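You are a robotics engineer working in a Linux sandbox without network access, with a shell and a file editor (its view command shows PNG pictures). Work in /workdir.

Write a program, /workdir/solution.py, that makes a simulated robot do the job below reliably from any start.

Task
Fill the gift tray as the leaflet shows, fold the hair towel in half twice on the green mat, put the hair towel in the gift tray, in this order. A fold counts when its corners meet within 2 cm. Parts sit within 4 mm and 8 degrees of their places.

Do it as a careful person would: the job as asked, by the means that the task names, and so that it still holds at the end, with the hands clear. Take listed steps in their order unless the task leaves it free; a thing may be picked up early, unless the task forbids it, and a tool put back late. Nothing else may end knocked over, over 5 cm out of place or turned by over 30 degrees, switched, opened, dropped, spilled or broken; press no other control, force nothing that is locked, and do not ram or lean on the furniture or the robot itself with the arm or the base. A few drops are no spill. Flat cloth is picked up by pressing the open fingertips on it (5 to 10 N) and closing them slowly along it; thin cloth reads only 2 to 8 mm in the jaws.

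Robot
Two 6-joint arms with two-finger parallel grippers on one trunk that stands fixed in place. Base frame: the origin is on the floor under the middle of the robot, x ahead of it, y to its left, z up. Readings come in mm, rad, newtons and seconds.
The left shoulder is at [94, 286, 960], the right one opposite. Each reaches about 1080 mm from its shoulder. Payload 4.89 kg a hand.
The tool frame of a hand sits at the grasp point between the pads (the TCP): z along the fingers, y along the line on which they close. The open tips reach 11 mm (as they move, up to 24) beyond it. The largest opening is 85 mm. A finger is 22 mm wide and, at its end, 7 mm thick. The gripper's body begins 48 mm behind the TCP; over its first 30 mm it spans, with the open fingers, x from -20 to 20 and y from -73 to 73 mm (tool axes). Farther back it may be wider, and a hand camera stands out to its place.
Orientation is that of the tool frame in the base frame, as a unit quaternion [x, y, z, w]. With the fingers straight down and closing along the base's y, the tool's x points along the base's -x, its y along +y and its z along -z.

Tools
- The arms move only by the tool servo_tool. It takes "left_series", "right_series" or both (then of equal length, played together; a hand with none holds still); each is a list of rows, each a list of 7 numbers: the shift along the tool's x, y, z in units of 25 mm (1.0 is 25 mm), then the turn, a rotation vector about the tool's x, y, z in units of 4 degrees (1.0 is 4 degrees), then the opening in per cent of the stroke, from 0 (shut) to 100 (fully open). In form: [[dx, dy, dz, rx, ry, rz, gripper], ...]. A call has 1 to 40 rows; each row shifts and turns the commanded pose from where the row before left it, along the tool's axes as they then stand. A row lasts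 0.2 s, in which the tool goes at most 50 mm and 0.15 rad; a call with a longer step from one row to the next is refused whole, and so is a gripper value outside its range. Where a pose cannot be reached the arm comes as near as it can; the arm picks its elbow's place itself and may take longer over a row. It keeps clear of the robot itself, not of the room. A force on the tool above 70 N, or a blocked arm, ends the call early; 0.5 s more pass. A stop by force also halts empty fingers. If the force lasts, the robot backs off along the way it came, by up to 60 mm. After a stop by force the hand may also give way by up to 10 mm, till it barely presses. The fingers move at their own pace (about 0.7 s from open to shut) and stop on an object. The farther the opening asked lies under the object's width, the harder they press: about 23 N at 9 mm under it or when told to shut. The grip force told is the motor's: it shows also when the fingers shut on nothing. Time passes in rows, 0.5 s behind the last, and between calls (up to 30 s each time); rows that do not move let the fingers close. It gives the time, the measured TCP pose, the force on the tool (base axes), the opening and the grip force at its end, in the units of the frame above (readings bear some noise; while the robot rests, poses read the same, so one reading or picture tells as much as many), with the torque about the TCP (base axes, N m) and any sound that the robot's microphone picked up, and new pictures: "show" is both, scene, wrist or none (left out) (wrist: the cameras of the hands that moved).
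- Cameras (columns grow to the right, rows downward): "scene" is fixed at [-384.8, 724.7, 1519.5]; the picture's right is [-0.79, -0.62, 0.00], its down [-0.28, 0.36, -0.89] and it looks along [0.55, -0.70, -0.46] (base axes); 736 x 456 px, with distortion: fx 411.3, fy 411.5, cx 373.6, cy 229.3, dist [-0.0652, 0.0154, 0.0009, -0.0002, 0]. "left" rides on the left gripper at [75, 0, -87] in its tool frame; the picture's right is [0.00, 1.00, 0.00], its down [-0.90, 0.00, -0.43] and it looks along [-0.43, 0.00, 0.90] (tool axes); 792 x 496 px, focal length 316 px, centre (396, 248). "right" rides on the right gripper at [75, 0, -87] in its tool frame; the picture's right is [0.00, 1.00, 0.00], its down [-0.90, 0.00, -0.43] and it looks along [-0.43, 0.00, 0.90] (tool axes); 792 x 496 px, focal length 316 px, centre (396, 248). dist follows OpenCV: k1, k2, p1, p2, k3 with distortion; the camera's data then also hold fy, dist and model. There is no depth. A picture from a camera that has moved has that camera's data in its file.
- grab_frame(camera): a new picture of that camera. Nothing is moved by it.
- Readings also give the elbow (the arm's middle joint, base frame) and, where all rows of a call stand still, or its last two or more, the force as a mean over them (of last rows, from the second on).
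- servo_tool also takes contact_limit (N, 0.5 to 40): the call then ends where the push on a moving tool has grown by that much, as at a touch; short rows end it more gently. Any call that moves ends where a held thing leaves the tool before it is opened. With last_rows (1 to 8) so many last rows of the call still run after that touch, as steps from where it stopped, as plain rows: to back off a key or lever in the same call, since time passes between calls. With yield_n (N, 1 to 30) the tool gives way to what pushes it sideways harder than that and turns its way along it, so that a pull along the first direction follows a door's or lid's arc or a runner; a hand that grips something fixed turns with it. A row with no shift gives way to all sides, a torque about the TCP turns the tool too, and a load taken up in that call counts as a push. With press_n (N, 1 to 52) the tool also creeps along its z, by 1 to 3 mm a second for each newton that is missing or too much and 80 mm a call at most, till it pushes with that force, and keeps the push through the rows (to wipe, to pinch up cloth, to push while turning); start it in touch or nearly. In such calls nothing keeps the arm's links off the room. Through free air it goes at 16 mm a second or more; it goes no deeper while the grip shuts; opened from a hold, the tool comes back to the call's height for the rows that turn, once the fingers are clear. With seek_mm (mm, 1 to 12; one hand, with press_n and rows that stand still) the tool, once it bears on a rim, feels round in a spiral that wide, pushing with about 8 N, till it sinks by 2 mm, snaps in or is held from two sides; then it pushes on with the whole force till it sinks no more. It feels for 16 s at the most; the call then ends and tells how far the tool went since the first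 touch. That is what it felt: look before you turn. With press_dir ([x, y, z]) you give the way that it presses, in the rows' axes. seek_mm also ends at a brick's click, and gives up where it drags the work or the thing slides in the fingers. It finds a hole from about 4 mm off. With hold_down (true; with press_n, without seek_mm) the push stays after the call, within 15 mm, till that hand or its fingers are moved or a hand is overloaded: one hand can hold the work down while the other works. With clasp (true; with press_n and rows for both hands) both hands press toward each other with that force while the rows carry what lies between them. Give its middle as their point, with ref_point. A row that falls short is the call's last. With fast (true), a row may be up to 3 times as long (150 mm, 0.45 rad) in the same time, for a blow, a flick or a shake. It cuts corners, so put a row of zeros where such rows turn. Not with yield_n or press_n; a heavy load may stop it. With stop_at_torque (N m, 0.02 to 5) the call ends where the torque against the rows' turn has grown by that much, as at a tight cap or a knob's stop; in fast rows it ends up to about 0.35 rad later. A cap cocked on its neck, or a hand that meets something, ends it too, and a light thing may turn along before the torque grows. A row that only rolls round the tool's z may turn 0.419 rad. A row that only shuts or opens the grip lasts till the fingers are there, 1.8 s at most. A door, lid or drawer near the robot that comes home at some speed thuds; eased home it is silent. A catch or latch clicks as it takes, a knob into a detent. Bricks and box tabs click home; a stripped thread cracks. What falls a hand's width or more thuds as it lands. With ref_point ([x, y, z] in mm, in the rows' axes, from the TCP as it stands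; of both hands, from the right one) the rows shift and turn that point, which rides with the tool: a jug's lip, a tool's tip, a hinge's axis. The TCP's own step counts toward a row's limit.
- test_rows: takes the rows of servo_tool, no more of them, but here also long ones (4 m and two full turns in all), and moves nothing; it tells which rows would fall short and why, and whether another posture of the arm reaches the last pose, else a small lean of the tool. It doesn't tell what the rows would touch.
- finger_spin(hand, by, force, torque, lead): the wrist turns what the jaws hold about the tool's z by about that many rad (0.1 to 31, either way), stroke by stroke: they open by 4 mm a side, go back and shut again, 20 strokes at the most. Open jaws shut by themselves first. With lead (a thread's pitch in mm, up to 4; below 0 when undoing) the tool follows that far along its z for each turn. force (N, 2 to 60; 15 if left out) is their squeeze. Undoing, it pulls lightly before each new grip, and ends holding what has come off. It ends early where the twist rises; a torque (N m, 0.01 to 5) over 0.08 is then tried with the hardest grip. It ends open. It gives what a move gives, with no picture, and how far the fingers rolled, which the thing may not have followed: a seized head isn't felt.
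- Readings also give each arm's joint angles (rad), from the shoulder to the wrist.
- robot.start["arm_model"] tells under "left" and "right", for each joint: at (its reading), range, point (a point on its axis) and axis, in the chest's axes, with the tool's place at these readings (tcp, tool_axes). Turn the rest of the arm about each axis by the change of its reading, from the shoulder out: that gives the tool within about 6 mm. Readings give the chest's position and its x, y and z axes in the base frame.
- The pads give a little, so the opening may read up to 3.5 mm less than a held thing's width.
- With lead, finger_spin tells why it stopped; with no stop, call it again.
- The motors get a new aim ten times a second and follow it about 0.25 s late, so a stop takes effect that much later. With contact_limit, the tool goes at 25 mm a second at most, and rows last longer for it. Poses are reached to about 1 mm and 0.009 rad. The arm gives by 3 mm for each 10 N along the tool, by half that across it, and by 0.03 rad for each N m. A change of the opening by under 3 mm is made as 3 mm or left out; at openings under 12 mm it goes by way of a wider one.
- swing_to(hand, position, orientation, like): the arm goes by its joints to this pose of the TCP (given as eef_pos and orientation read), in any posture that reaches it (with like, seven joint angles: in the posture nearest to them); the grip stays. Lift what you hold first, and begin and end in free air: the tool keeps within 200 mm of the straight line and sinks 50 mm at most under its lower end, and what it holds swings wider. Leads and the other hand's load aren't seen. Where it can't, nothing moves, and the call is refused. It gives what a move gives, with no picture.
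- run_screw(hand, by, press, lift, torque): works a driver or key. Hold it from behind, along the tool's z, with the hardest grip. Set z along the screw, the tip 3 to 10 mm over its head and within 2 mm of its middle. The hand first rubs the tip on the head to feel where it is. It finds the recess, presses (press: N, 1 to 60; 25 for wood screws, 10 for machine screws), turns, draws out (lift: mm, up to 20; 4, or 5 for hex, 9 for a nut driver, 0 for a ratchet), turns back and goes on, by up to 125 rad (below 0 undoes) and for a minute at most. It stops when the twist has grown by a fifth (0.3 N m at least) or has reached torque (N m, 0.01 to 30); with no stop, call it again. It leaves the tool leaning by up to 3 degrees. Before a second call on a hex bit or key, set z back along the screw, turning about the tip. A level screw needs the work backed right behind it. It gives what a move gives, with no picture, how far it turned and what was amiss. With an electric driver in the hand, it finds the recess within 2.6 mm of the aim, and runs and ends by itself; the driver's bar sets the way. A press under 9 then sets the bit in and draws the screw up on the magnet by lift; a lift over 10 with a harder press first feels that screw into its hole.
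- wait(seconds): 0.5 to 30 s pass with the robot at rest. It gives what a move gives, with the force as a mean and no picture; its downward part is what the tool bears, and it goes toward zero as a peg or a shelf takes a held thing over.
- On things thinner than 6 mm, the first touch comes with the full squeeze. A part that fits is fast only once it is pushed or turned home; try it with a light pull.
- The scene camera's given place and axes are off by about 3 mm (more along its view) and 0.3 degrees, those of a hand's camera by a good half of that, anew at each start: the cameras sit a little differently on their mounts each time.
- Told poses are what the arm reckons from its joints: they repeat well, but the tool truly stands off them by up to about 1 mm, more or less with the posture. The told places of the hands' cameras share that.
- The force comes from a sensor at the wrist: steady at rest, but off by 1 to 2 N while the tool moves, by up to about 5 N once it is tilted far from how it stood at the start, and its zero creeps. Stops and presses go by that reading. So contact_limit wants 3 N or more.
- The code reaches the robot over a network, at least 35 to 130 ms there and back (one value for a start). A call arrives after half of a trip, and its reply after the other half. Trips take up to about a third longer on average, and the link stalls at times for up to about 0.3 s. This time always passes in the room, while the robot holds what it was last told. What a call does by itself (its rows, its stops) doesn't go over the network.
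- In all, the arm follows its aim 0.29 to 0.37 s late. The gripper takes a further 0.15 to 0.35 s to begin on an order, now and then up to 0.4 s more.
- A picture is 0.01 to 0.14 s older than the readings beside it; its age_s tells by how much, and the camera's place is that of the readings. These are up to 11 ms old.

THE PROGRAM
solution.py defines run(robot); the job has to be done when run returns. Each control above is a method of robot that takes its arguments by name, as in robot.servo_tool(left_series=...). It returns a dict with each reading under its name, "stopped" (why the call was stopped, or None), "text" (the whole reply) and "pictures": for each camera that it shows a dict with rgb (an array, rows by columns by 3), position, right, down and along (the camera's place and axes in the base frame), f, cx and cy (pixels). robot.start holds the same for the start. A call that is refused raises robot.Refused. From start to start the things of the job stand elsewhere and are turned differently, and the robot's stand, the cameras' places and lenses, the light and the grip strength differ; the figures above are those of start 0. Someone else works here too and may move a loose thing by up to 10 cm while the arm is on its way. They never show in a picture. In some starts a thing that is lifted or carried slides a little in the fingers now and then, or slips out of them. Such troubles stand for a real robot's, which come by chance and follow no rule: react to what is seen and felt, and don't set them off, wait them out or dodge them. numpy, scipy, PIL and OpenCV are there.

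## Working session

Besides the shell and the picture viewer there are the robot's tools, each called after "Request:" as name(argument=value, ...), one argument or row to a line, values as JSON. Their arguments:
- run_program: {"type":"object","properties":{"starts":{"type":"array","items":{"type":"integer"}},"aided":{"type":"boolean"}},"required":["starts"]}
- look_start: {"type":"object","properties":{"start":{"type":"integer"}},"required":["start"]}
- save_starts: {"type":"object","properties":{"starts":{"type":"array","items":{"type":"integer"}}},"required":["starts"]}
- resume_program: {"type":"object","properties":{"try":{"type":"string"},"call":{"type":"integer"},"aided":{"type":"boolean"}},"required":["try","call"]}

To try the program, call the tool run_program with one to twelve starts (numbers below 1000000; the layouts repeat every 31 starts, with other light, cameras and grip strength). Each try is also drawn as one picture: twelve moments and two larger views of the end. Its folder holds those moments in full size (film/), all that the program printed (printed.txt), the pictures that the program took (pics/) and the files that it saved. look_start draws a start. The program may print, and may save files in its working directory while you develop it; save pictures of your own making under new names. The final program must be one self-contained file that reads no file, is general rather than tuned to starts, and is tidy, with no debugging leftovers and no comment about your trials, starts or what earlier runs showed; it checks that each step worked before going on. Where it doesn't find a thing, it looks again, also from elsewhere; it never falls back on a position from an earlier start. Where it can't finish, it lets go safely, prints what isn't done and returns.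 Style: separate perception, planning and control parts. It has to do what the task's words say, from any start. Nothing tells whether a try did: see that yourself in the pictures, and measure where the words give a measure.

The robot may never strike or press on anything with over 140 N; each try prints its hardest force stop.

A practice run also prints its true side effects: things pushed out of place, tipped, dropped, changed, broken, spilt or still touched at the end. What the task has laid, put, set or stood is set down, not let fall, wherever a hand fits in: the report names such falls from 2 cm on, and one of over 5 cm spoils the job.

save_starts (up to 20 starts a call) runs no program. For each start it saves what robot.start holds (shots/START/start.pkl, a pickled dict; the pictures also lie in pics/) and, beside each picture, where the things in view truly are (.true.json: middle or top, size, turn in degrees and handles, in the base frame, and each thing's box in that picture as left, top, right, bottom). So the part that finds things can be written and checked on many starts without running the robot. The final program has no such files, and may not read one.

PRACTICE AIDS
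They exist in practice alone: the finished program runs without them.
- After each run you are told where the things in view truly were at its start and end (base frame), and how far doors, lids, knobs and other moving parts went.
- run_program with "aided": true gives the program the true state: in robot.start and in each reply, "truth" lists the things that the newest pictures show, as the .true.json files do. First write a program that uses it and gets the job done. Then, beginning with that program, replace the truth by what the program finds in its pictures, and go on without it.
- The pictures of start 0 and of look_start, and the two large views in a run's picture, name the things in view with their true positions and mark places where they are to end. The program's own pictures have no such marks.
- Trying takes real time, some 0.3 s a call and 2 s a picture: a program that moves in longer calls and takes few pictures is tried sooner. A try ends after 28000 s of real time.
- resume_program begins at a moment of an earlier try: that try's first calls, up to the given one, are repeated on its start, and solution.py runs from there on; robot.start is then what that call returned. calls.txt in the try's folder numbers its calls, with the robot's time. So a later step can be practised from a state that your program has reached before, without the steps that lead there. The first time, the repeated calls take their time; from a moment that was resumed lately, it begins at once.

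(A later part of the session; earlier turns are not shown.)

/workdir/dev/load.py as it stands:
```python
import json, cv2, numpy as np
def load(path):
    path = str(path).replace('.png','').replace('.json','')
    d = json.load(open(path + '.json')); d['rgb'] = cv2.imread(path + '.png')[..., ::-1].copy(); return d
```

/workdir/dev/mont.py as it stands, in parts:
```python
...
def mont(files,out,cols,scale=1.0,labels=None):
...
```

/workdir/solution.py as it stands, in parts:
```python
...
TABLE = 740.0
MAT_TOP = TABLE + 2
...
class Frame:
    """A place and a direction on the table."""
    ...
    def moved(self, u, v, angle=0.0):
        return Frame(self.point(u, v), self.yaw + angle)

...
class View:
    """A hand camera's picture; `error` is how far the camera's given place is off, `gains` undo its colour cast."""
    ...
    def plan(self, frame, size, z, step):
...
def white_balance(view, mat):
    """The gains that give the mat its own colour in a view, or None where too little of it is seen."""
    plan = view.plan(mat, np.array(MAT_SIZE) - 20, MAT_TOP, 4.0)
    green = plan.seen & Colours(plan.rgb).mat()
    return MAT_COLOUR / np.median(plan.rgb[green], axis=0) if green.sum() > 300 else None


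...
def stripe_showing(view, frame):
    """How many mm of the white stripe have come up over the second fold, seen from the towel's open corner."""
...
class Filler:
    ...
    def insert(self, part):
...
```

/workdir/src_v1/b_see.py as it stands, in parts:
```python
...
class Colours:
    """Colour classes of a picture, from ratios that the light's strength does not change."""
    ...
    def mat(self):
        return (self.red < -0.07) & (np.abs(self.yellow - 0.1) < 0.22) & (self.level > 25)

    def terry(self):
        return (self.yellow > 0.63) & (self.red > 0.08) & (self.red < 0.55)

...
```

Request:
run_program(
  starts=[0,31,62,93,124,155,186,217,248,279,310,341],
  aided=true,
)

```text
start 0: the program ran to its end; ended at 136 s after 49 calls; force stops 0; side effects: none; picture: runs/042_start0/film.png
truly, at the start (base frame, mm): mini shampoo middle [654.0, 365.0, 782.0], turned 115.0 degrees; mini conditioner middle [629.0, 277.0, 782.0], turned 74.0 degrees; mini shower gel middle [655.0, 218.0, 782.0], turned -85.0 degrees; wrapped soap middle [635.0, 143.0, 760.0], turned 158.0 degrees; hair towel middle [795.0, -185.0, 762.0], its own corners [[793.0, -189.0, 746.0], [919.0, -281.0, 749.0], [865.0, -75.0, 745.0], [678.0, -76.0, 745.0]], 38% lying open; green mat top [775.0, -155.0, 742.0], turned -90.0 degrees; gift tray top [864.0, 235.0, 745.0], turned 180.0 degrees; gift tray middle [830.0, 235.0, 757.0], turned 180.0 degrees
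truly, at the end (base frame, mm): mini shampoo middle [654.0, 365.0, 782.0], turned 115.0 degrees; mini conditioner middle [629.0, 277.0, 782.0], turned 74.0 degrees; mini shower gel middle [655.0, 218.0, 782.0], turned -85.0 degrees; wrapped soap middle [635.0, 143.0, 760.0], turned 158.0 degrees; hair towel middle [863.0, 259.0, 757.0], its own corners [[930.0, 164.0, 748.0], [929.0, 152.0, 753.0], [925.0, 163.0, 759.0], [923.0, 168.0, 766.0]], 27% lying open; green mat top [775.0, -155.0, 742.0], turned -90.0 degrees; gift tray top [864.0, 235.0, 745.0], turned 180.0 degrees; gift tray middle [830.0, 235.0, 757.0], turned 180.0 degrees; red mailer left front ear middle [656.0, -628.0, 741.0], turned to -0.0 degrees (shut 90.0, open 0.0); red mailer left inner wall middle [733.0, -561.0, 741.0], turned to -0.0 degrees (shut 90.0, open 0.0); gift leaflet middle [1113.0, -10.0, 873.0], turned -89.0 degrees; red mailer left wall top middle [733.0, -590.0, 741.0], turned to -0.0 degrees (shut 90.0, open 0.0)
truly, parts that move: red mailer left inner wall turns from 90 (shut) to 0 (open) degrees: -0 at the start, -0 to -0 on the way, -0 at the end; red mailer left wall top turns from 90 (shut) to 0 (open) degrees: -0 at the start, -0 to -0 on the way, -0 at the end; red mailer left lid wing turns from 90 (shut) to 0 (open) degrees: 0 at the start, 0 to 0 on the way, 0 at the end; red mailer left back ear turns from 90 (shut) to 0 (open) degrees: 0 at the start, 0 to 0 on the way, 0 at the end; red mailer left outer wall turns from 90 (shut) to 0 (open) degrees: -0 at the start, -0 to -0 on the way, -0 at the end; red mailer left front ear turns from 90 (shut) to 0 (open) degrees: -0 at the start, -0 to -0 on the way, -0 at the end; red mailer lid turns from 90 (shut)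 to 0 (open) degrees: -0 at the start, -0 to -0 on the way, -0 at the end; red mailer back wall turns from 90 (shut) to 0 (open) degrees: -0 at the start, -0 to -0 on the way, -0 at the end
V 0 -1 28 stroke 0 F1 (25,-1,0,(1.0,8,8,0),(1.0,8,8,0))  f1 [6.4, 6.0];R [ 3. -7.] L [  4. -11.]
  f2 ['r', 0, 0, 0] [10.4]; w0.8 pulled 0
 rel [[4, -6], [-4, 74], [-5, 87]] z [745, 750, 786, 772] at [879, -345]
 swept [[4, -6], [-5, -3], [-3, 10]] z [745, 750, 758, 764] at [879, -345]
  spine l [9.2]; tray [[-1, -12], [-5, -1], [-7, 4]] z [748, 753, 759, 766] at [930, 164]

start 31: the program ran to its end; ended at 126 s after 49 calls; force stops 0; side effects: none; picture: runs/042_start31/film.png
truly, at the start (base frame, mm): mini shampoo middle [654.0, 365.0, 782.0], turned 115.0 degrees; mini conditioner middle [629.0, 277.0, 782.0], turned 74.0 degrees; mini shower gel middle [655.0, 218.0, 782.0], turned -85.0 degrees; wrapped soap middle [635.0, 143.0, 760.0], turned 158.0 degrees; hair towel middle [795.0, -185.0, 762.0], its own corners [[793.0, -189.0, 746.0], [919.0, -281.0, 749.0], [865.0, -75.0, 745.0], [678.0, -76.0, 745.0]], 38% lying open; green mat top [775.0, -155.0, 742.0], turned -90.0 degrees; gift tray top [864.0, 235.0, 745.0], turned 180.0 degrees; gift tray middle [830.0, 235.0, 757.0], turned 180.0 degrees
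truly, at the end (base frame, mm): mini shampoo middle [654.0, 365.0, 782.0], turned 115.0 degrees; mini conditioner middle [629.0, 277.0, 782.0], turned 74.0 degrees; mini shower gel middle [655.0, 218.0, 782.0], turned -85.0 degrees; wrapped soap middle [635.0, 143.0, 760.0], turned 158.0 degrees; hair towel middle [868.0, 267.0, 758.0], its own corners [[935.0, 173.0, 748.0], [935.0, 164.0, 752.0], [932.0, 173.0, 760.0], [931.0, 177.0, 766.0]], 25% lying open; green mat top [775.0, -155.0, 742.0], turned -90.0 degrees; gift tray top [864.0, 235.0, 745.0], turned 180.0 degrees; gift tray middle [830.0, 235.0, 757.0], turned 180.0 degrees; red mailer left front ear middle [656.0, -628.0, 741.0], turned to -0.0 degrees (shut 90.0, open 0.0); red mailer left inner wall middle [733.0, -561.0, 741.0], turned to -0.0 degrees (shut 90.0, open 0.0); gift leaflet middle [1113.0, -10.0, 873.0], turned -89.0 degrees; red mailer left wall top middle [733.0, -590.0, 741.0], turned to -0.0 degrees (shut 90.0, open 0.0)
truly, parts that move: red mailer left inner wall turns from 90 (shut) to 0 (open) degrees: -0 at the start, -0 to -0 on the way, -0 at the end; red mailer left wall top turns from 90 (shut) to 0 (open) degrees: -0 at the start, -0 to -0 on the way, -0 at the end; red mailer left lid wing turns from 90 (shut) to 0 (open) degrees: 0 at the start, 0 to 0 on the way, 0 at the end; red mailer left back ear turns from 90 (shut) to 0 (open) degrees: 0 at the start, 0 to 0 on the way, 0 at the end; red mailer left outer wall turns from 90 (shut) to 0 (open) degrees: -0 at the start, -0 to -0 on the way, -0 at the end; red mailer left front ear turns from 90 (shut) to 0 (open) degrees: -0 at the start, -0 to -0 on the way, -0 at the end; red mailer lid turns from 90 (shut)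 to 0 (open) degrees: -0 at the start, -0 to -0 on the way, -0 at the end; red mailer front wall turns from 90 (shut) to 0 (open) degrees: 0 at the start, 0 to 0 on the way, 0 at the end
V 1 -4 28 stroke 0 F1 (24,0,0,(1.0,8,8,0),(1.0,8,8,0))  f1 [4.0, 4.0];R [ 4. -5.] L [ 4. -8.]
  f2 ['r', 0, 0, 0] [9.3]; w1.2 pulled 0
 rel [[4, -4], [0, 71], [1, 85]] z [745, 750, 782, 772] at [876, -346]
 swept [[4, -4], [0, -2], [-1, 7]] z [745, 750, 758, 764] at [876, -346]
  spine l [9.3]; tray [[0, -9], [-3, 0], [-4, 4]] z [748, 752, 760, 766] at [935, 173]

start 62: the program ran to its end; ended at 130 s after 49 calls; force stops 0; side effects: none; picture: runs/042_start62/film.png
truly, at the start (base frame, mm): mini shampoo middle [654.0, 365.0, 782.0], turned 115.0 degrees; mini conditioner middle [629.0, 277.0, 782.0], turned 74.0 degrees; mini shower gel middle [655.0, 218.0, 782.0], turned -85.0 degrees; wrapped soap middle [635.0, 143.0, 760.0], turned 158.0 degrees; hair towel middle [795.0, -185.0, 762.0], its own corners [[793.0, -189.0, 746.0], [919.0, -281.0, 749.0], [865.0, -75.0, 745.0], [678.0, -76.0, 745.0]], 38% lying open; green mat top [775.0, -155.0, 742.0], turned -90.0 degrees; gift tray top [864.0, 235.0, 745.0], turned 180.0 degrees; gift tray middle [830.0, 235.0, 757.0], turned 180.0 degrees; red mailer left inner wall middle [733.0, -561.0, 741.0], turned to -0.0 degrees (shut 90.0, open 0.0)
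truly, at the end (base frame, mm): mini shampoo middle [654.0, 365.0, 782.0], turned 115.0 degrees; mini conditioner middle [629.0, 277.0, 782.0], turned 74.0 degrees; mini shower gel middle [655.0, 218.0, 782.0], turned -85.0 degrees; wrapped soap middle [635.0, 143.0, 760.0], turned 158.0 degrees; hair towel middle [864.0, 263.0, 757.0], its own corners [[928.0, 169.0, 748.0], [928.0, 155.0, 751.0], [927.0, 167.0, 759.0], [925.0, 168.0, 765.0]], 26% lying open; green mat top [775.0, -155.0, 742.0], turned -90.0 degrees; gift tray top [864.0, 235.0, 745.0], turned 180.0 degrees; gift tray middle [830.0, 235.0, 757.0], turned 180.0 degrees; red mailer left front ear middle [656.0, -628.0, 741.0], turned to -0.0 degrees (shut 90.0, open 0.0); gift leaflet middle [1113.0, -10.0, 873.0], turned -89.0 degrees; red mailer left inner wall middle [733.0, -561.0, 741.0], turned to -0.0 degrees (shut 90.0, open 0.0); red mailer left wall top middle [733.0, -590.0, 741.0], turned to -0.0 degrees (shut 90.0, open 0.0)
truly, parts that move: red mailer left inner wall turns from 90 (shut) to 0 (open) degrees: -0 at the start, -0 to -0 on the way, -0 at the end; red mailer left wall top turns from 90 (shut) to 0 (open) degrees: -0 at the start, -0 to -0 on the way, -0 at the end; red mailer left lid wing turns from 90 (shut) to 0 (open) degrees: 0 at the start, 0 to 0 on the way, 0 at the end; red mailer left back ear turns from 90 (shut) to 0 (open) degrees: 0 at the start, 0 to 0 on the way, 0 at the end; red mailer left outer wall turns from 90 (shut) to 0 (open) degrees: -0 at the start, -0 to -0 on the way, -0 at the end; red mailer left front ear turns from 90 (shut) to 0 (open) degrees: -0 at the start, -0 to -0 on the way, -0 at the end; red mailer lid turns from 90 (shut)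 to 0 (open) degrees: -0 at the start, -0 to -0 on the way, -0 at the end; red mailer back wall turns from 90 (shut) to 0 (open) degrees: -0 at the start, -0 to -0 on the way, -0 at the end
V 2 -7 28 stroke 1 F1 (24,-1,0,(1.0,8,8,0),(1.0,8,8,0))  f1 [5.9, 4.1];R [ 5. -7.] L [  5. -10.]
  f2 ['r', 0, 0, 0] [9.2]; w0.8 pulled 0
 rel [[6, -7], [2, 0], [3, 8]] z [745, 749, 757, 764] at [869, -348]
 swept [[6, -7], [2, 0], [3, 8]] z [745, 749, 757, 764] at [869, -348]
  spine l [9.2]; tray [[0, -14], [-1, -2], [-3, -1]] z [748, 751, 759, 765] at [928, 169]

start 93: the program ran to its end; ended at 128 s after 49 calls; force stops 0; side effects: none; picture: runs/042_start93/film.png
truly, at the start (base frame, mm): mini shampoo middle [654.0, 365.0, 782.0], turned 115.0 degrees; mini conditioner middle [629.0, 277.0, 782.0], turned 74.0 degrees; mini shower gel middle [655.0, 218.0, 782.0], turned -85.0 degrees; wrapped soap middle [635.0, 143.0, 760.0], turned 158.0 degrees; hair towel middle [795.0, -185.0, 762.0], its own corners [[793.0, -189.0, 746.0], [919.0, -281.0, 749.0], [865.0, -75.0, 745.0], [678.0, -76.0, 745.0]], 38% lying open; green mat top [775.0, -155.0, 742.0], turned -90.0 degrees; gift tray top [864.0, 235.0, 745.0], turned 180.0 degrees; gift tray middle [830.0, 235.0, 757.0], turned 180.0 degrees
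truly, at the end (base frame, mm): mini shampoo middle [654.0, 365.0, 782.0], turned 115.0 degrees; mini conditioner middle [629.0, 277.0, 782.0], turned 74.0 degrees; mini shower gel middle [655.0, 218.0, 782.0], turned -85.0 degrees; wrapped soap middle [635.0, 143.0, 760.0], turned 158.0 degrees; hair towel middle [867.0, 266.0, 758.0], its own corners [[933.0, 171.0, 748.0], [932.0, 161.0, 752.0], [927.0, 169.0, 760.0], [927.0, 174.0, 766.0]], 25% lying open; green mat top [775.0, -155.0, 742.0], turned -90.0 degrees; gift tray top [864.0, 235.0, 745.0], turned 180.0 degrees; gift tray middle [830.0, 235.0, 757.0], turned 180.0 degrees; red mailer left front ear middle [656.0, -628.0, 741.0], turned to -0.0 degrees (shut 90.0, open 0.0); red mailer left inner wall middle [733.0, -561.0, 741.0], turned to -0.0 degrees (shut 90.0, open 0.0); gift leaflet middle [1113.0, -10.0, 873.0], turned -89.0 degrees; red mailer left wall top middle [733.0, -590.0, 741.0], turned to -0.0 degrees (shut 90.0, open 0.0)
truly, parts that move: red mailer left inner wall turns from 90 (shut) to 0 (open) degrees: -0 at the start, -0 to -0 on the way, -0 at the end; red mailer left wall top turns from 90 (shut) to 0 (open) degrees: -0 at the start, -0 to -0 on the way, -0 at the end; red mailer left lid wing turns from 90 (shut) to 0 (open) degrees: 0 at the start, 0 to 0 on the way, 0 at the end; red mailer left back ear turns from 90 (shut) to 0 (open) degrees: 0 at the start, 0 to 0 on the way, 0 at the end; red mailer left outer wall turns from 90 (shut) to 0 (open) degrees: -0 at the start, -0 to -0 on the way, -0 at the end; red mailer left front ear turns from 90 (shut) to 0 (open) degrees: -0 at the start, -0 to -0 on the way, -0 at the end; red mailer lid turns from 90 (shut)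 to 0 (open) degrees: -0 at the start, -0 to -0 on the way, -0 at the end; red mailer back wall turns from 90 (shut) to 0 (open) degrees: -0 at the start, -0 to -0 on the way, -0 at the end
V 3 -1 28 stroke 1 F1 (26,-3,0,(1.0,8,8,0),(1.0,8,8,0))  f1 [4.8, 3.9];R [ 5. -4.] L [ 5. -9.]
  f2 ['r', 0, 0, 0] [9.5]; w0.8 pulled 0
 rel [[4, -4], [-3, -3], [-1, 9]] z [745, 750, 759, 764] at [877, -348]
 swept [[4, -4], [-3, -3], [-1, 9]] z [745, 750, 759, 764] at [877, -348]
  spine l [9.2]; tray [[-1, -10], [-6, -2], [-6, 3]] z [748, 752, 760, 766] at [933, 171]

start 124: the program ran to its end; ended at 132 s after 49 calls; force stops 0; side effects: none; picture: runs/042_start124/film.png
truly, at the start (base frame, mm): mini shampoo middle [654.0, 365.0, 782.0], turned 115.0 degrees; mini conditioner middle [629.0, 277.0, 782.0], turned 74.0 degrees; mini shower gel middle [655.0, 218.0, 782.0], turned -85.0 degrees; wrapped soap middle [635.0, 143.0, 760.0], turned 158.0 degrees; hair towel middle [795.0, -185.0, 762.0], its own corners [[793.0, -189.0, 746.0], [919.0, -281.0, 749.0], [865.0, -75.0, 745.0], [678.0, -76.0, 745.0]], 38% lying open; green mat top [775.0, -155.0, 742.0], turned -90.0 degrees; gift tray top [864.0, 235.0, 745.0], turned 180.0 degrees; gift tray middle [830.0, 235.0, 757.0], turned 180.0 degrees
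truly, at the end (base frame, mm): mini shampoo middle [654.0, 365.0, 782.0], turned 115.0 degrees; mini conditioner middle [629.0, 277.0, 782.0], turned 74.0 degrees; mini shower gel middle [655.0, 218.0, 782.0], turned -85.0 degrees; wrapped soap middle [635.0, 143.0, 760.0], turned 158.0 degrees; hair towel middle [872.0, 277.0, 760.0], its own corners [[942.0, 202.0, 748.0], [944.0, 193.0, 751.0], [940.0, 190.0, 757.0], [924.0, 157.0, 748.0]], 24% lying open; green mat top [775.0, -155.0, 742.0], turned -90.0 degrees; gift tray top [864.0, 235.0, 745.0], turned 180.0 degrees; gift tray middle [830.0, 235.0, 757.0], turned 180.0 degrees; red mailer left front ear middle [656.0, -628.0, 741.0], turned to -0.0 degrees (shut 90.0, open 0.0); gift leaflet middle [1113.0, -10.0, 873.0], turned -89.0 degrees; red mailer left inner wall middle [733.0, -561.0, 741.0], turned to -0.0 degrees (shut 90.0, open 0.0); red mailer left wall top middle [733.0, -590.0, 741.0], turned to -0.0 degrees (shut 90.0, open 0.0)
truly, parts that move: red mailer left inner wall turns from 90 (shut) to 0 (open) degrees: -0 at the start, -0 to -0 on the way, -0 at the end; red mailer left wall top turns from 90 (shut) to 0 (open) degrees: -0 at the start, -0 to -0 on the way, -0 at the end; red mailer left lid wing turns from 90 (shut) to 0 (open) degrees: 0 at the start, 0 to 0 on the way, 0 at the end; red mailer left back ear turns from 90 (shut) to 0 (open) degrees: 0 at the start, 0 to 0 on the way, 0 at the end; red mailer left outer wall turns from 90 (shut) to 0 (open) degrees: -0 at the start, -0 to -0 on the way, -0 at the end; red mailer left front ear turns from 90 (shut) to 0 (open) degrees: -0 at the start, -0 to -0 on the way, -0 at the end; red mailer lid turns from 90 (shut)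 to 0 (open) degrees: -0 at the start, -0 to -0 on the way, -0 at the end; red mailer back wall turns from 90 (shut) to 0 (open) degrees: -0 at the start, -0 to -0 on the way, -0 at the end
V 4 -4 28 stroke 0 F1 (25,-1,0,(1.0,8,8,0),(1.0,8,8,0))  f1 [4.4, 4.4];R [ 5. -5.] L [ 3. -7.]
  f2 ['r', 0, 0, 0] [9.7]; w0.8 pulled 0
 rel [[5, -4], [-1, 77], [-5, 94]] z [745, 750, 774, 774] at [874, -347]
 swept [[5, -4], [-1, 0], [-11, -33]] z [745, 750, 756, 749] at [880, -359]
  spine l [11.7]; tray [[2, -9], [-2, -12], [-18, -45]] z [748, 751, 757, 748] at [942, 202]

start 155: the program ran to its end; ended at 123 s after 49 calls; force stops 0; side effects: none; picture: runs/042_start155/film.png
truly, at the start (base frame, mm): mini shampoo middle [654.0, 365.0, 782.0], turned 115.0 degrees; mini conditioner middle [629.0, 277.0, 782.0], turned 74.0 degrees; mini shower gel middle [655.0, 218.0, 782.0], turned -85.0 degrees; wrapped soap middle [635.0, 143.0, 760.0], turned 158.0 degrees; hair towel middle [795.0, -185.0, 762.0], its own corners [[793.0, -189.0, 746.0], [919.0, -281.0, 749.0], [865.0, -75.0, 745.0], [678.0, -76.0, 745.0]], 38% lying open; green mat top [775.0, -155.0, 742.0], turned -90.0 degrees; gift tray top [864.0, 235.0, 745.0], turned 180.0 degrees; gift tray middle [830.0, 235.0, 757.0], turned 180.0 degrees
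truly, at the end (base frame, mm): mini shampoo middle [654.0, 365.0, 782.0], turned 115.0 degrees; mini conditioner middle [629.0, 277.0, 782.0], turned 74.0 degrees; mini shower gel middle [655.0, 218.0, 782.0], turned -85.0 degrees; wrapped soap middle [635.0, 143.0, 760.0], turned 158.0 degrees; hair towel middle [862.0, 270.0, 759.0], its own corners [[932.0, 174.0, 748.0], [937.0, 154.0, 748.0], [944.0, 196.0, 761.0], [906.0, 189.0, 767.0]], 29% lying open; green mat top [775.0, -155.0, 742.0], turned -90.0 degrees; gift tray top [864.0, 235.0, 745.0], turned 180.0 degrees; gift tray middle [830.0, 235.0, 757.0], turned 180.0 degrees; red mailer left front ear middle [656.0, -628.0, 741.0], turned to -0.0 degrees (shut 90.0, open 0.0); gift leaflet middle [1113.0, -10.0, 873.0], turned -89.0 degrees; red mailer left inner wall middle [733.0, -561.0, 741.0], turned to -0.0 degrees (shut 90.0, open 0.0); red mailer left wall top middle [733.0, -590.0, 741.0], turned to -0.0 degrees (shut 90.0, open 0.0)
truly, parts that move: red mailer left inner wall turns from 90 (shut) to 0 (open) degrees: -0 at the start, -0 to -0 on the way, -0 at the end; red mailer left wall top turns from 90 (shut) to 0 (open) degrees: -0 at the start, -0 to -0 on the way, -0 at the end; red mailer left lid wing turns from 90 (shut) to 0 (open) degrees: 0 at the start, 0 to 0 on the way, 0 at the end; red mailer left back ear turns from 90 (shut) to 0 (open) degrees: 0 at the start, 0 to 0 on the way, 0 at the end; red mailer left outer wall turns from 90 (shut) to 0 (open) degrees: -0 at the start, -0 to -0 on the way, -0 at the end; red mailer left front ear turns from 90 (shut) to 0 (open) degrees: -0 at the start, -0 to -0 on the way, -0 at the end; red mailer lid turns from 90 (shut)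 to 0 (open) degrees: -0 at the start, -0 to -0 on the way, -0 at the end; red mailer back wall turns from 90 (shut) to 0 (open) degrees: -0 at the start, -0 to -0 on the way, -0 at the end
V 5 -7 28 stroke 0 F1 (24,-6,0,(1.0,8,8,0),(1.0,8,8,0))  f1 [3.6, 4.0];R [  8. -20.] L [ 37. -23.]
  f2 ['r', 12, 12, 0] [7.5]; w0.8 pulled 0
 rel [[8, -19], [12, 16], [-24, 15]] z [745, 745, 759, 765] at [862, -346]
 swept [[8, -19], [12, 16], [-24, 15]] z [745, 745, 759, 765] at [862, -346]
  spine l [8.8]; tray [[5, -20], [12, 22], [-26, 15]] z [748, 748, 761, 767] at [932, 174]

start 186: the program ran to its end; ended at 138 s after 49 calls; force stops 0; side effects: none; picture: runs/042_start186/film.png
truly, at the start (base frame, mm): mini shampoo middle [654.0, 365.0, 782.0], turned 115.0 degrees; mini conditioner middle [629.0, 277.0, 782.0], turned 74.0 degrees; mini shower gel middle [655.0, 218.0, 782.0], turned -85.0 degrees; wrapped soap middle [635.0, 143.0, 760.0], turned 158.0 degrees; hair towel middle [795.0, -185.0, 762.0], its own corners [[793.0, -189.0, 746.0], [919.0, -281.0, 749.0], [865.0, -75.0, 745.0], [678.0, -76.0, 745.0]], 38% lying open; green mat top [775.0, -155.0, 742.0], turned -90.0 degrees; gift tray top [864.0, 235.0, 745.0], turned 180.0 degrees; gift tray middle [830.0, 235.0, 757.0], turned 180.0 degrees; red mailer left inner wall middle [733.0, -561.0, 741.0], turned to -0.0 degrees (shut 90.0, open 0.0); red mailer left wall top middle [733.0, -590.0, 741.0], turned to -0.0 degrees (shut 90.0, open 0.0)
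truly, at the end (base frame, mm): mini shampoo middle [654.0, 365.0, 782.0], turned 115.0 degrees; mini conditioner middle [629.0, 277.0, 782.0], turned 74.0 degrees; mini shower gel middle [655.0, 218.0, 782.0], turned -85.0 degrees; wrapped soap middle [635.0, 143.0, 760.0], turned 158.0 degrees; hair towel middle [867.0, 269.0, 759.0], its own corners [[933.0, 175.0, 748.0], [933.0, 165.0, 752.0], [929.0, 174.0, 760.0], [928.0, 176.0, 766.0]], 25% lying open; green mat top [775.0, -155.0, 742.0], turned -90.0 degrees; gift tray top [864.0, 235.0, 745.0], turned 180.0 degrees; gift tray middle [830.0, 235.0, 757.0], turned 180.0 degrees; red mailer left front ear middle [656.0, -628.0, 741.0], turned to -0.0 degrees (shut 90.0, open 0.0); gift leaflet middle [1113.0, -10.0, 873.0], turned -89.0 degrees; red mailer left inner wall middle [733.0, -561.0, 741.0], turned to -0.0 degrees (shut 90.0, open 0.0); red mailer left wall top middle [733.0, -590.0, 741.0], turned to -0.0 degrees (shut 90.0, open 0.0)
truly, parts that move: red mailer left inner wall turns from 90 (shut) to 0 (open) degrees: -0 at the start, -0 to -0 on the way, -0 at the end; red mailer left wall top turns from 90 (shut) to 0 (open) degrees: -0 at the start, -0 to -0 on the way, -0 at the end; red mailer left lid wing turns from 90 (shut) to 0 (open) degrees: 0 at the start, 0 to 0 on the way, 0 at the end; red mailer left back ear turns from 90 (shut) to 0 (open) degrees: 0 at the start, 0 to 0 on the way, 0 at the end; red mailer left outer wall turns from 90 (shut) to 0 (open) degrees: -0 at the start, -0 to -0 on the way, -0 at the end; red mailer left front ear turns from 90 (shut) to 0 (open) degrees: -0 at the start, -0 to -0 on the way, -0 at the end; red mailer lid turns from 90 (shut)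 to 0 (open) degrees: -0 at the start, -0 to -0 on the way, -0 at the end; red mailer back wall turns from 90 (shut) to 0 (open) degrees: -0 at the start, -0 to -0 on the way, -0 at the end
V 6 -1 33 stroke 1 F1 (26,-7,0,(1.0,8,8,0),(1.0,8,8,0))  f1 [4.0, 5.2];R [ 7. -4.] L [ 4. -9.]
  f2 ['r', 0, 0, 0] [8.8]; w0.8 pulled 0
 rel [[6, -4], [0, 0], [1, 9]] z [745, 750, 758, 764] at [878, -347]
 swept [[6, -4], [0, 0], [1, 9]] z [745, 750, 758, 764] at [878, -347]
  spine l [8.8]; tray [[0, -10], [-4, -1], [-5, 1]] z [748, 752, 760, 766] at [933, 175]

start 217: the program ran to its end; ended at 136 s after 54 calls; force stops 0; side effects: none; picture: runs/042_start217/film.png
truly, at the start (base frame, mm): mini shampoo middle [653.0, 365.0, 782.0], turned 115.0 degrees; mini conditioner middle [629.0, 277.0, 782.0], turned 75.0 degrees; mini shower gel middle [655.0, 219.0, 782.0], turned -85.0 degrees; wrapped soap middle [635.0, 143.0, 760.0], turned 158.0 degrees; hair towel middle [795.0, -184.0, 762.0], its own corners [[793.0, -189.0, 746.0], [919.0, -280.0, 749.0], [865.0, -74.0, 745.0], [678.0, -76.0, 745.0]], 38% lying open; green mat top [775.0, -155.0, 742.0], turned -90.0 degrees; gift tray top [864.0, 235.0, 745.0], turned 180.0 degrees; gift tray middle [830.0, 235.0, 757.0], turned 180.0 degrees
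truly, at the end (base frame, mm): mini shampoo middle [653.0, 365.0, 782.0], turned 115.0 degrees; mini conditioner middle [629.0, 277.0, 782.0], turned 75.0 degrees; mini shower gel middle [655.0, 219.0, 782.0], turned -85.0 degrees; wrapped soap middle [635.0, 143.0, 760.0], turned 158.0 degrees; hair towel middle [865.0, 261.0, 757.0], its own corners [[937.0, 162.0, 748.0], [936.0, 148.0, 748.0], [930.0, 174.0, 760.0], [922.0, 180.0, 766.0]], 27% lying open; green mat top [775.0, -155.0, 742.0], turned -90.0 degrees; gift tray top [864.0, 235.0, 745.0], turned 180.0 degrees; gift tray middle [830.0, 235.0, 757.0], turned 180.0 degrees; red mailer left front ear middle [656.0, -628.0, 741.0], turned to -0.0 degrees (shut 90.0, open 0.0); gift leaflet middle [1113.0, -9.0, 873.0], turned -89.0 degrees; red mailer left inner wall middle [733.0, -561.0, 741.0], turned to -0.0 degrees (shut 90.0, open 0.0); red mailer left wall top middle [733.0, -590.0, 741.0], turned to -0.0 degrees (shut 90.0, open 0.0)
truly, parts that move: red mailer left inner wall turns from 90 (shut) to 0 (open) degrees: -0 at the start, -0 to -0 on the way, -0 at the end; red mailer left wall top turns from 90 (shut) to 0 (open) degrees: -0 at the start, -0 to -0 on the way, -0 at the end; red mailer left lid wing turns from 90 (shut) to 0 (open) degrees: 0 at the start, 0 to 0 on the way, 0 at the end; red mailer left back ear turns from 90 (shut) to 0 (open) degrees: 0 at the start, 0 to 0 on the way, 0 at the end; red mailer left outer wall turns from 90 (shut) to 0 (open) degrees: -0 at the start, -0 to -0 on the way, -0 at the end; red mailer left front ear turns from 90 (shut) to 0 (open) degrees: -0 at the start, -0 to -0 on the way, -0 at the end; red mailer lid turns from 90 (shut) to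 0 (open) degrees: -0 at the start, -0 to -0 on the way, -0 at the end; red mailer back wall turns from 90 (shut) to 0 (open) degrees: -0 at the start, -0 to -0 on the way, -0 at the end
V 7 -4 33 stroke 1 F1 (25,-5,0,(1.0,8,8,0),(1.0,8,8,0))  MISS l 2.0 [2.0];  f1 [4.8, 4.4];R [  2. -12.] L [ 14. -14.]
  f2 ['r', 0, 0, 0] [8.5]; w0.4 pulled 0
 rel [[3, -11], [-5, 11], [-13, 20]] z [745, 746, 758, 763] at [873, -350]
 swept [[3, -11], [-5, 11], [-13, 20]] z [745, 746, 758, 763] at [873, -350]
  spine l [11.6]; tray [[-1, -14], [-7, 12], [-15, 18]] z [748, 748, 760, 766] at [937, 162]

start 248: the program ran to its end; ended at 129 s after 49 calls; force stops 0; side effects: none; picture: runs/042_start248/film.png
truly, at the start (base frame, mm): mini shampoo middle [654.0, 365.0, 782.0], turned 115.0 degrees; mini conditioner middle [629.0, 277.0, 782.0], turned 74.0 degrees; mini shower gel middle [655.0, 218.0, 782.0], turned -85.0 degrees; wrapped soap middle [635.0, 143.0, 760.0], turned 158.0 degrees; hair towel middle [795.0, -185.0, 762.0], its own corners [[793.0, -189.0, 746.0], [919.0, -281.0, 749.0], [865.0, -75.0, 745.0], [678.0, -76.0, 745.0]], 38% lying open; green mat top [775.0, -155.0, 742.0], turned -90.0 degrees; gift tray top [864.0, 235.0, 745.0], turned 180.0 degrees; gift tray middle [830.0, 235.0, 757.0], turned 180.0 degrees
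truly, at the end (base frame, mm): mini shampoo middle [654.0, 365.0, 782.0], turned 115.0 degrees; mini conditioner middle [629.0, 277.0, 782.0], turned 74.0 degrees; mini shower gel middle [655.0, 218.0, 782.0], turned -85.0 degrees; wrapped soap middle [635.0, 143.0, 760.0], turned 158.0 degrees; hair towel middle [858.0, 266.0, 758.0], its own corners [[929.0, 173.0, 748.0], [935.0, 154.0, 748.0], [929.0, 180.0, 760.0], [894.0, 178.0, 767.0]], 29% lying open; green mat top [775.0, -155.0, 742.0], turned -90.0 degrees; gift tray top [864.0, 235.0, 745.0], turned 180.0 degrees; gift tray middle [830.0, 235.0, 757.0], turned 180.0 degrees; red mailer left front ear middle [656.0, -628.0, 741.0], turned to -0.0 degrees (shut 90.0, open 0.0); gift leaflet middle [1113.0, -10.0, 873.0], turned -89.0 degrees; red mailer left inner wall middle [733.0, -561.0, 741.0], turned to -0.0 degrees (shut 90.0, open 0.0); red mailer left wall top middle [733.0, -590.0, 741.0], turned to -0.0 degrees (shut 90.0, open 0.0)
truly, parts that move: red mailer left inner wall turns from 90 (shut) to 0 (open) degrees: -0 at the start, -0 to -0 on the way, -0 at the end; red mailer left wall top turns from 90 (shut) to 0 (open) degrees: -0 at the start, -0 to -0 on the way, -0 at the end; red mailer left lid wing turns from 90 (shut) to 0 (open) degrees: 0 at the start, 0 to 0 on the way, 0 at the end; red mailer left back ear turns from 90 (shut) to 0 (open) degrees: 0 at the start, 0 to 0 on the way, 0 at the end; red mailer left outer wall turns from 90 (shut) to 0 (open) degrees: -0 at the start, -0 to -0 on the way, -0 at the end; red mailer left front ear turns from 90 (shut) to 0 (open) degrees: -0 at the start, -0 to -0 on the way, -0 at the end; red mailer lid turns from 90 (shut)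 to 0 (open) degrees: -0 at the start, -0 to -0 on the way, -0 at the end; red mailer back wall turns from 90 (shut) to 0 (open) degrees: -0 at the start, -0 to -0 on the way, -0 at the end
V 8 -7 33 stroke 0 F1 (24,-1,0,(1.0,8,8,0),(1.0,8,8,0))  f1 [3.7, 6.5];R [  7. -21.] L [ 40. -23.]
  f2 ['r', 12, 12, 0] [6.8]; w0.8 pulled 0
 rel [[7, -20], [4, 4], [-16, 53]] z [745, 745, 760, 772] at [867, -337]
 swept [[11, -19], [4, 4], [-29, 0]] z [745, 745, 758, 766] at [880, -361]
  spine l [9.9]; tray [[6, -19], [0, 7], [-35, 5]] z [748, 748, 760, 767] at [929, 173]

start 279: the program ran to its end; ended at 135 s after 49 calls; force stops 0; side effects: none; picture: runs/042_start279/film.png
truly, at the start (base frame, mm): mini shampoo middle [654.0, 365.0, 782.0], turned 115.0 degrees; mini conditioner middle [629.0, 277.0, 782.0], turned 74.0 degrees; mini shower gel middle [655.0, 218.0, 782.0], turned -85.0 degrees; wrapped soap middle [635.0, 143.0, 760.0], turned 158.0 degrees; hair towel middle [795.0, -185.0, 762.0], its own corners [[793.0, -189.0, 746.0], [919.0, -281.0, 749.0], [865.0, -75.0, 745.0], [678.0, -76.0, 745.0]], 38% lying open; green mat top [775.0, -155.0, 742.0], turned -90.0 degrees; gift tray top [864.0, 235.0, 745.0], turned 180.0 degrees; gift tray middle [830.0, 235.0, 757.0], turned 180.0 degrees
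truly, at the end (base frame, mm): mini shampoo middle [654.0, 365.0, 782.0], turned 115.0 degrees; mini conditioner middle [629.0, 277.0, 782.0], turned 74.0 degrees; mini shower gel middle [655.0, 218.0, 782.0], turned -85.0 degrees; wrapped soap middle [635.0, 143.0, 760.0], turned 158.0 degrees; hair towel middle [861.0, 268.0, 758.0], its own corners [[921.0, 160.0, 748.0], [918.0, 148.0, 750.0], [927.0, 184.0, 759.0], [925.0, 189.0, 765.0]], 27% lying open; green mat top [775.0, -155.0, 742.0], turned -90.0 degrees; gift tray top [864.0, 235.0, 745.0], turned 180.0 degrees; gift tray middle [830.0, 235.0, 757.0], turned 180.0 degrees; red mailer left front ear middle [656.0, -628.0, 741.0], turned to -0.0 degrees (shut 90.0, open 0.0); red mailer left inner wall middle [733.0, -561.0, 741.0], turned to -0.0 degrees (shut 90.0, open 0.0); gift leaflet middle [1113.0, -10.0, 873.0], turned -89.0 degrees; red mailer left wall top middle [733.0, -590.0, 741.0], turned to -0.0 degrees (shut 90.0, open 0.0)
truly, parts that move: red mailer left inner wall turns from 90 (shut) to 0 (open) degrees: -0 at the start, -0 to -0 on the way, -0 at the end; red mailer left wall top turns from 90 (shut) to 0 (open) degrees: -0 at the start, -0 to -0 on the way, -0 at the end; red mailer left lid wing turns from 90 (shut) to 0 (open) degrees: 0 at the start, 0 to 0 on the way, 0 at the end; red mailer left back ear turns from 90 (shut) to 0 (open) degrees: 0 at the start, 0 to 0 on the way, 0 at the end; red mailer left outer wall turns from 90 (shut) to 0 (open) degrees: -0 at the start, -0 to -0 on the way, -0 at the end; red mailer left front ear turns from 90 (shut) to 0 (open) degrees: -0 at the start, -0 to -0 on the way, -0 at the end; red mailer lid turns from 90 (shut)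 to 0 (open) degrees: -0 at the start, -0 to -0 on the way, -0 at the end; red mailer back wall turns from 90 (shut) to 0 (open) degrees: -0 at the start, -0 to -0 on the way, -0 at the end
V 9 -1 33 stroke 0 F1 (23,-1,0,(1.0,8,8,0),(1.0,8,8,0))  f1 [4.0, 6.0];R [ 3. -7.] L [  7. -13.]
  f2 ['r', 0, 0, 0] [10.4]; w0.8 pulled 0
 rel [[4, -6], [6, 22], [2, 31]] z [745, 749, 758, 763] at [870, -354]
 swept [[4, -6], [6, 22], [2, 31]] z [745, 749, 758, 763] at [870, -354]
  spine l [10.4]; tray [[-3, -12], [6, 24], [4, 29]] z [748, 750, 759, 765] at [921, 160]

start 310: the program ran to its end; ended at 140 s after 54 calls; force stops 0; side effects: none; picture: runs/042_start310/film.png
truly, at the start (base frame, mm): mini shampoo middle [654.0, 365.0, 782.0], turned 115.0 degrees; mini conditioner middle [629.0, 277.0, 782.0], turned 74.0 degrees; mini shower gel middle [655.0, 218.0, 782.0], turned -85.0 degrees; wrapped soap middle [635.0, 143.0, 760.0], turned 158.0 degrees; hair towel middle [795.0, -185.0, 762.0], its own corners [[793.0, -189.0, 746.0], [919.0, -281.0, 749.0], [865.0, -75.0, 745.0], [678.0, -76.0, 745.0]], 38% lying open; green mat top [775.0, -155.0, 742.0], turned -90.0 degrees; gift tray top [864.0, 235.0, 745.0], turned 180.0 degrees; gift tray middle [830.0, 235.0, 757.0], turned 180.0 degrees
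truly, at the end (base frame, mm): mini shampoo middle [654.0, 365.0, 782.0], turned 115.0 degrees; mini conditioner middle [629.0, 277.0, 782.0], turned 74.0 degrees; mini shower gel middle [655.0, 218.0, 782.0], turned -85.0 degrees; wrapped soap middle [635.0, 143.0, 760.0], turned 158.0 degrees; hair towel middle [866.0, 267.0, 758.0], its own corners [[934.0, 173.0, 748.0], [933.0, 164.0, 752.0], [930.0, 173.0, 761.0], [926.0, 178.0, 766.0]], 25% lying open; green mat top [775.0, -155.0, 742.0], turned -90.0 degrees; gift tray top [864.0, 235.0, 745.0], turned 180.0 degrees; gift tray middle [830.0, 235.0, 757.0], turned 180.0 degrees; red mailer left front ear middle [656.0, -628.0, 741.0], turned to -0.0 degrees (shut 90.0, open 0.0); gift leaflet middle [1113.0, -10.0, 873.0], turned -89.0 degrees; red mailer left inner wall middle [733.0, -561.0, 741.0], turned to -0.0 degrees (shut 90.0, open 0.0); red mailer left wall top middle [733.0, -590.0, 741.0], turned to -0.0 degrees (shut 90.0, open 0.0)
truly, parts that move: red mailer left inner wall turns from 90 (shut) to 0 (open) degrees: -0 at the start, -0 to -0 on the way, -0 at the end; red mailer left wall top turns from 90 (shut) to 0 (open) degrees: -0 at the start, -0 to -0 on the way, -0 at the end; red mailer left lid wing turns from 90 (shut) to 0 (open) degrees: 0 at the start, 0 to 0 on the way, 0 at the end; red mailer left back ear turns from 90 (shut) to 0 (open) degrees: 0 at the start, 0 to 0 on the way, 0 at the end; red mailer left outer wall turns from 90 (shut) to 0 (open) degrees: -0 at the start, -0 to -0 on the way, -0 at the end; red mailer left front ear turns from 90 (shut) to 0 (open) degrees: -0 at the start, -0 to -0 on the way, -0 at the end; red mailer lid turns from 90 (shut)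 to 0 (open) degrees: -0 at the start, -0 to -0 on the way, -0 at the end; red mailer back wall turns from 90 (shut) to 0 (open) degrees: -0 at the start, -0 to -0 on the way, -0 at the end
V 10 -4 33 stroke 1 F1 (26,-1,0,(1.0,8,8,0),(1.0,8,8,0))  MISS l 0.0 [];  f1 [4.5, 3.9];R [ 4. -2.] L [ 9. -7.]
  f2 ['r', 0, 0, 0] [8.4]; w0.8 pulled 0
 rel [[4, -2], [-2, 1], [-6, 8]] z [745, 750, 758, 764] at [874, -351]
 swept [[4, -2], [-2, 1], [-6, 8]] z [745, 750, 758, 764] at [874, -351]
  spine l [8.7]; tray [[-1, -9], [-4, 0], [-8, 5]] z [748, 752, 761, 766] at [934, 173]

start 341: the program ran to its end; ended at 149 s after 68 calls; force stops 0; side effects: none; picture: runs/042_start341/film.png
truly, at the start (base frame, mm): mini shampoo middle [654.0, 365.0, 782.0], turned 115.0 degrees; mini conditioner middle [629.0, 277.0, 782.0], turned 74.0 degrees; mini shower gel middle [655.0, 218.0, 782.0], turned -85.0 degrees; wrapped soap middle [635.0, 143.0, 760.0], turned 158.0 degrees; hair towel middle [795.0, -185.0, 762.0], its own corners [[793.0, -189.0, 746.0], [919.0, -281.0, 749.0], [865.0, -75.0, 745.0], [678.0, -76.0, 745.0]], 38% lying open; green mat top [775.0, -155.0, 742.0], turned -90.0 degrees; gift tray top [864.0, 235.0, 745.0], turned 180.0 degrees; gift tray middle [830.0, 235.0, 757.0], turned 180.0 degrees
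truly, at the end (base frame, mm): mini shampoo middle [654.0, 365.0, 782.0], turned 115.0 degrees; mini conditioner middle [629.0, 277.0, 782.0], turned 74.0 degrees; mini shower gel middle [655.0, 218.0, 782.0], turned -85.0 degrees; wrapped soap middle [635.0, 143.0, 760.0], turned 158.0 degrees; hair towel middle [865.0, 253.0, 758.0], its own corners [[924.0, 141.0, 748.0], [925.0, 113.0, 748.0], [929.0, 142.0, 762.0], [944.0, 362.0, 768.0]], 31% lying open; green mat top [775.0, -155.0, 742.0], turned -90.0 degrees; gift tray top [864.0, 235.0, 745.0], turned 180.0 degrees; gift tray middle [830.0, 235.0, 757.0], turned 180.0 degrees; red mailer left front ear middle [656.0, -628.0, 741.0], turned to -0.0 degrees (shut 90.0, open 0.0); red mailer left inner wall middle [733.0, -561.0, 741.0], turned to -0.0 degrees (shut 90.0, open 0.0); gift leaflet middle [1113.0, -10.0, 873.0], turned -89.0 degrees; red mailer left wall top middle [733.0, -590.0, 741.0], turned to -0.0 degrees (shut 90.0, open 0.0)
truly, parts that move: red mailer left inner wall turns from 90 (shut) to 0 (open) degrees: -0 at the start, -0 to -0 on the way, -0 at the end; red mailer left wall top turns from 90 (shut) to 0 (open) degrees: -0 at the start, -0 to -0 on the way, -0 at the end; red mailer left lid wing turns from 90 (shut) to 0 (open) degrees: 0 at the start, 0 to 0 on the way, 0 at the end; red mailer left back ear turns from 90 (shut) to 0 (open) degrees: 0 at the start, 0 to 0 on the way, 0 at the end; red mailer left outer wall turns from 90 (shut) to 0 (open) degrees: -0 at the start, -0 to -0 on the way, -0 at the end; red mailer left front ear turns from 90 (shut) to 0 (open) degrees: -0 at the start, -0 to -0 on the way, -0 at the end; red mailer lid turns from 90 (shut)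 to 0 (open) degrees: -0 at the start, -0 to -0 on the way, -0 at the end; red mailer back wall turns from 90 (shut) to 0 (open) degrees: -0 at the start, -0 to -0 on the way, -0 at the end
V 11 -7 33 stroke 1 F1 (26,-2,0,(1.0,8,8,0),(1.0,8,8,0))  f1 [5.2, 4.1];R [  5. -27.] L [ 48. -28.]
  f2 ['r', 12, 12, 0] [4.4]; w0.0 w0.0 w0.0 w0.0 w0.0 w0.0 w0.0 w0.0 w0.0 w0.0 pulled 40
 rel [[5, -27], [5, -5], [42, 211]] z [745, 745, 759, 745] at [861, -347]
 swept [[5, -27], [5, -5], [42, 211]] z [745, 745, 759, 745] at [861, -347]
  spine l [6.3]; tray [[1, -28], [5, 1], [20, 221]] z [748, 748, 762, 768] at [924, 141]
```

```bash
cd /workdir
cat > dev/t_sliver.py <<'E'
import sys,glob,re; sys.path.insert(0,'dev')
exec(open('solution.py').read()); note=lambda *a,**k:None
from load import load; from mont import mont
M=Frame(np.array([775.,-155]),0.); ims=[]; L=[]
def items():
    for run,ks in (('041',(0,1,3,4,7,8,9,11)),('042',(0,1,2,3,4,6,7,9,10))):
        for k in ks:
            r=f'runs/{run}_start{31*k}'; t=open(r+'/printed.txt').read()
            m=re.search(r'(?:held|rel) (\[\[.*?\]\]) z .* at (\[.*?\])',t); d=re.search(r'(?:done|swept) (\[\[.*?\]\])',t)
            c0=np.array(eval(m[2]),float); q=np.array(eval(d[1]),float); h=np.array(eval(m[1]),float)
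            p=[p for p in map(load,sorted(glob.glob(r+'/pics/*right.json'))) if p['position'][2]<TABLE+170][-1]; g=white_balance(View(load(r+'/pics/000_right.json'),85),M)
            yield f'{run}.{k} {q[1,1]+12:.0f}',View(p,9,0,g),Frame(c0+[max(h[0,0],0)+2,min(h[0,1],0)-2],0.)
for name,v,F in items():
    P=v.plan(F.moved(-60,205),(130,70),MAT_TOP+18,0.5); ims.append(np.clip(P.rgb*P.seen[...,None],0,255).astype(np.uint8)[::-1,::-1,::-1].copy()); L.append(name)
    print(name,round(stripe_showing(v,F),2))
mont(ims,'view/a.png',9,1.15,L)
E
rm -f view/a.png; python3 dev/t_sliver.py | tr '\n' ';'
```

```text
041.0 -13 6.8;041.1 -22 8.4;041.3 -4 1.6;041.4 -8 4.0;041.7 -3 1.6;041.8 -3 2.4;041.9 17 0.8;041.11 -6 2.8;042.0 9 0.8;042.1 10 1.2;042.2 12 1.2;042.3 9 0.8;042.4 12 0.8;042.6 12 0.8;042.7 23 0.4;042.9 34 0.8;042.10 13 0.8;
```

View /workdir/view/a.png

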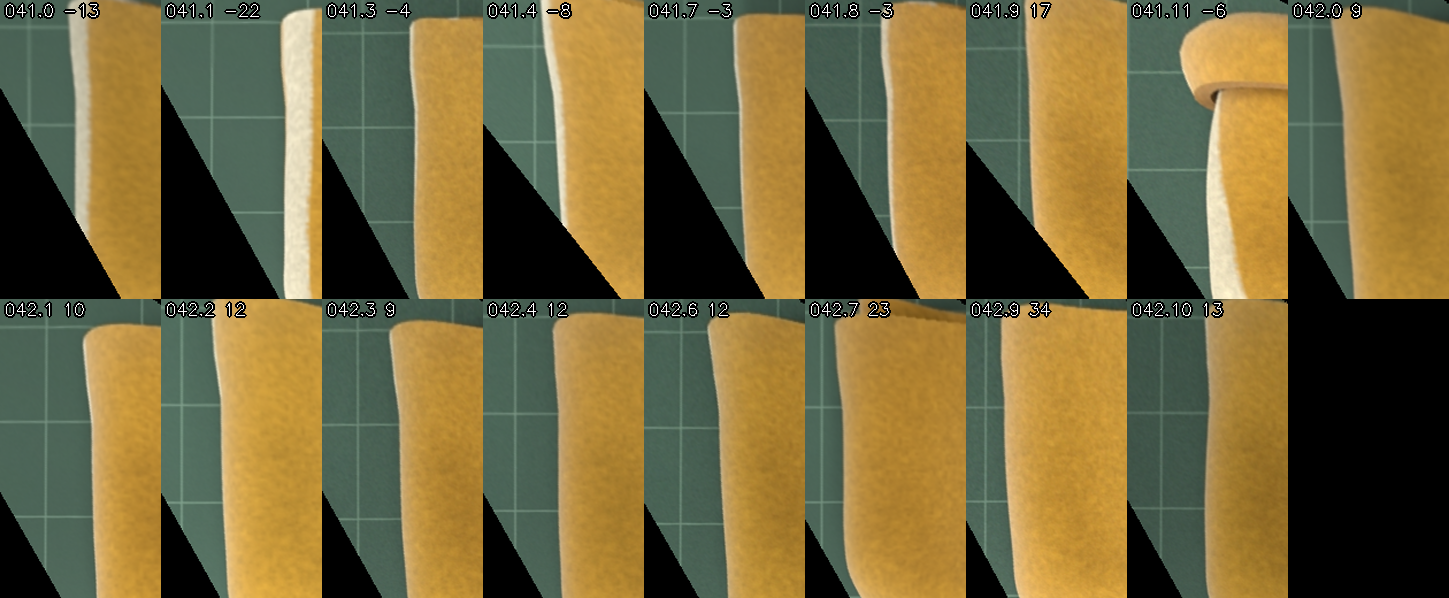

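```bash
cd /workdir && cat >> dev/t_sliver.py <<'E'
print()
for name,v,F in items():
    P=v.plan(F.moved(-40,205),(44,90),MAT_TOP+18,0.4); C=Colours(P.rgb); T=P.seen&C.terry(); d=ndimage.distance_transform_edt(~T)*P.step
    red=np.median(P.rgb[...,0][T]); out=[]
    for lo in (0.5,0.6,0.7):
        x=np.clip((P.rgb[...,2]/red-lo)/(0.85-lo),0,1)*(d<10)*(C.red>-0.1); out.append(np.median(x.sum(1))*P.step)
    pk=np.median((P.rgb[...,2]*(d<10)*(C.red>-0.1)).max(1))/red
    lum=np.median((P.rgb[...,1]*(d<10)*(C.red>-0.1)).max(1))/np.median(P.rgb[...,1][T])
    print(name,np.round(out,2),round(pk,2),round(lum,2),round(red), round(np.median(P.rgb[...,2][P.seen&C.mat()])/red,2))
E
python3 dev/t_sliver.py | tail -17
```

```text
041.0 -13 [6.65 6.33 5.99] 1.02 1.52 171 0.51
041.1 -22 [8.59 8.38 8.16] 0.99 1.51 202 0.45
041.3 -4 [1.68 1.36 1.12] 0.9 1.39 191 0.44
041.4 -8 [4.07 3.77 3.46] 1.02 1.5 198 0.49
041.7 -3 [1.78 1.48 1.21] 0.93 1.43 178 0.48
041.8 -3 [2.48 2.21 1.87] 0.93 1.46 186 0.43
041.9 17 [1.01 0.41 0.02] 0.71 1.26 195 0.43
041.11 -6 [1.57 1.2  0.86] 0.85 1.36 213 0.43
042.0 9 [1.52 0.61 0.03] 0.71 1.24 170 0.51
042.1 10 [1.91 1.18 0.85] 0.87 1.37 198 0.44
042.2 12 [1.44 0.7  0.29] 0.77 1.28 201 0.48
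042.3 9 [1.3  0.64 0.28] 0.76 1.29 186 0.46
042.4 12 [1.14 0.37 0.  ] 0.7 1.21 181 0.48
042.6 12 [1.47 0.65 0.18] 0.75 1.29 175 0.48
042.7 23 [0.72 0.17 0.  ] 0.66 1.22 178 0.5
042.9 34 [1.09 0.31 0.  ] 0.68 1.21 199 0.43
042.10 13 [1.   0.35 0.  ] 0.69 1.22 165 0.44
```

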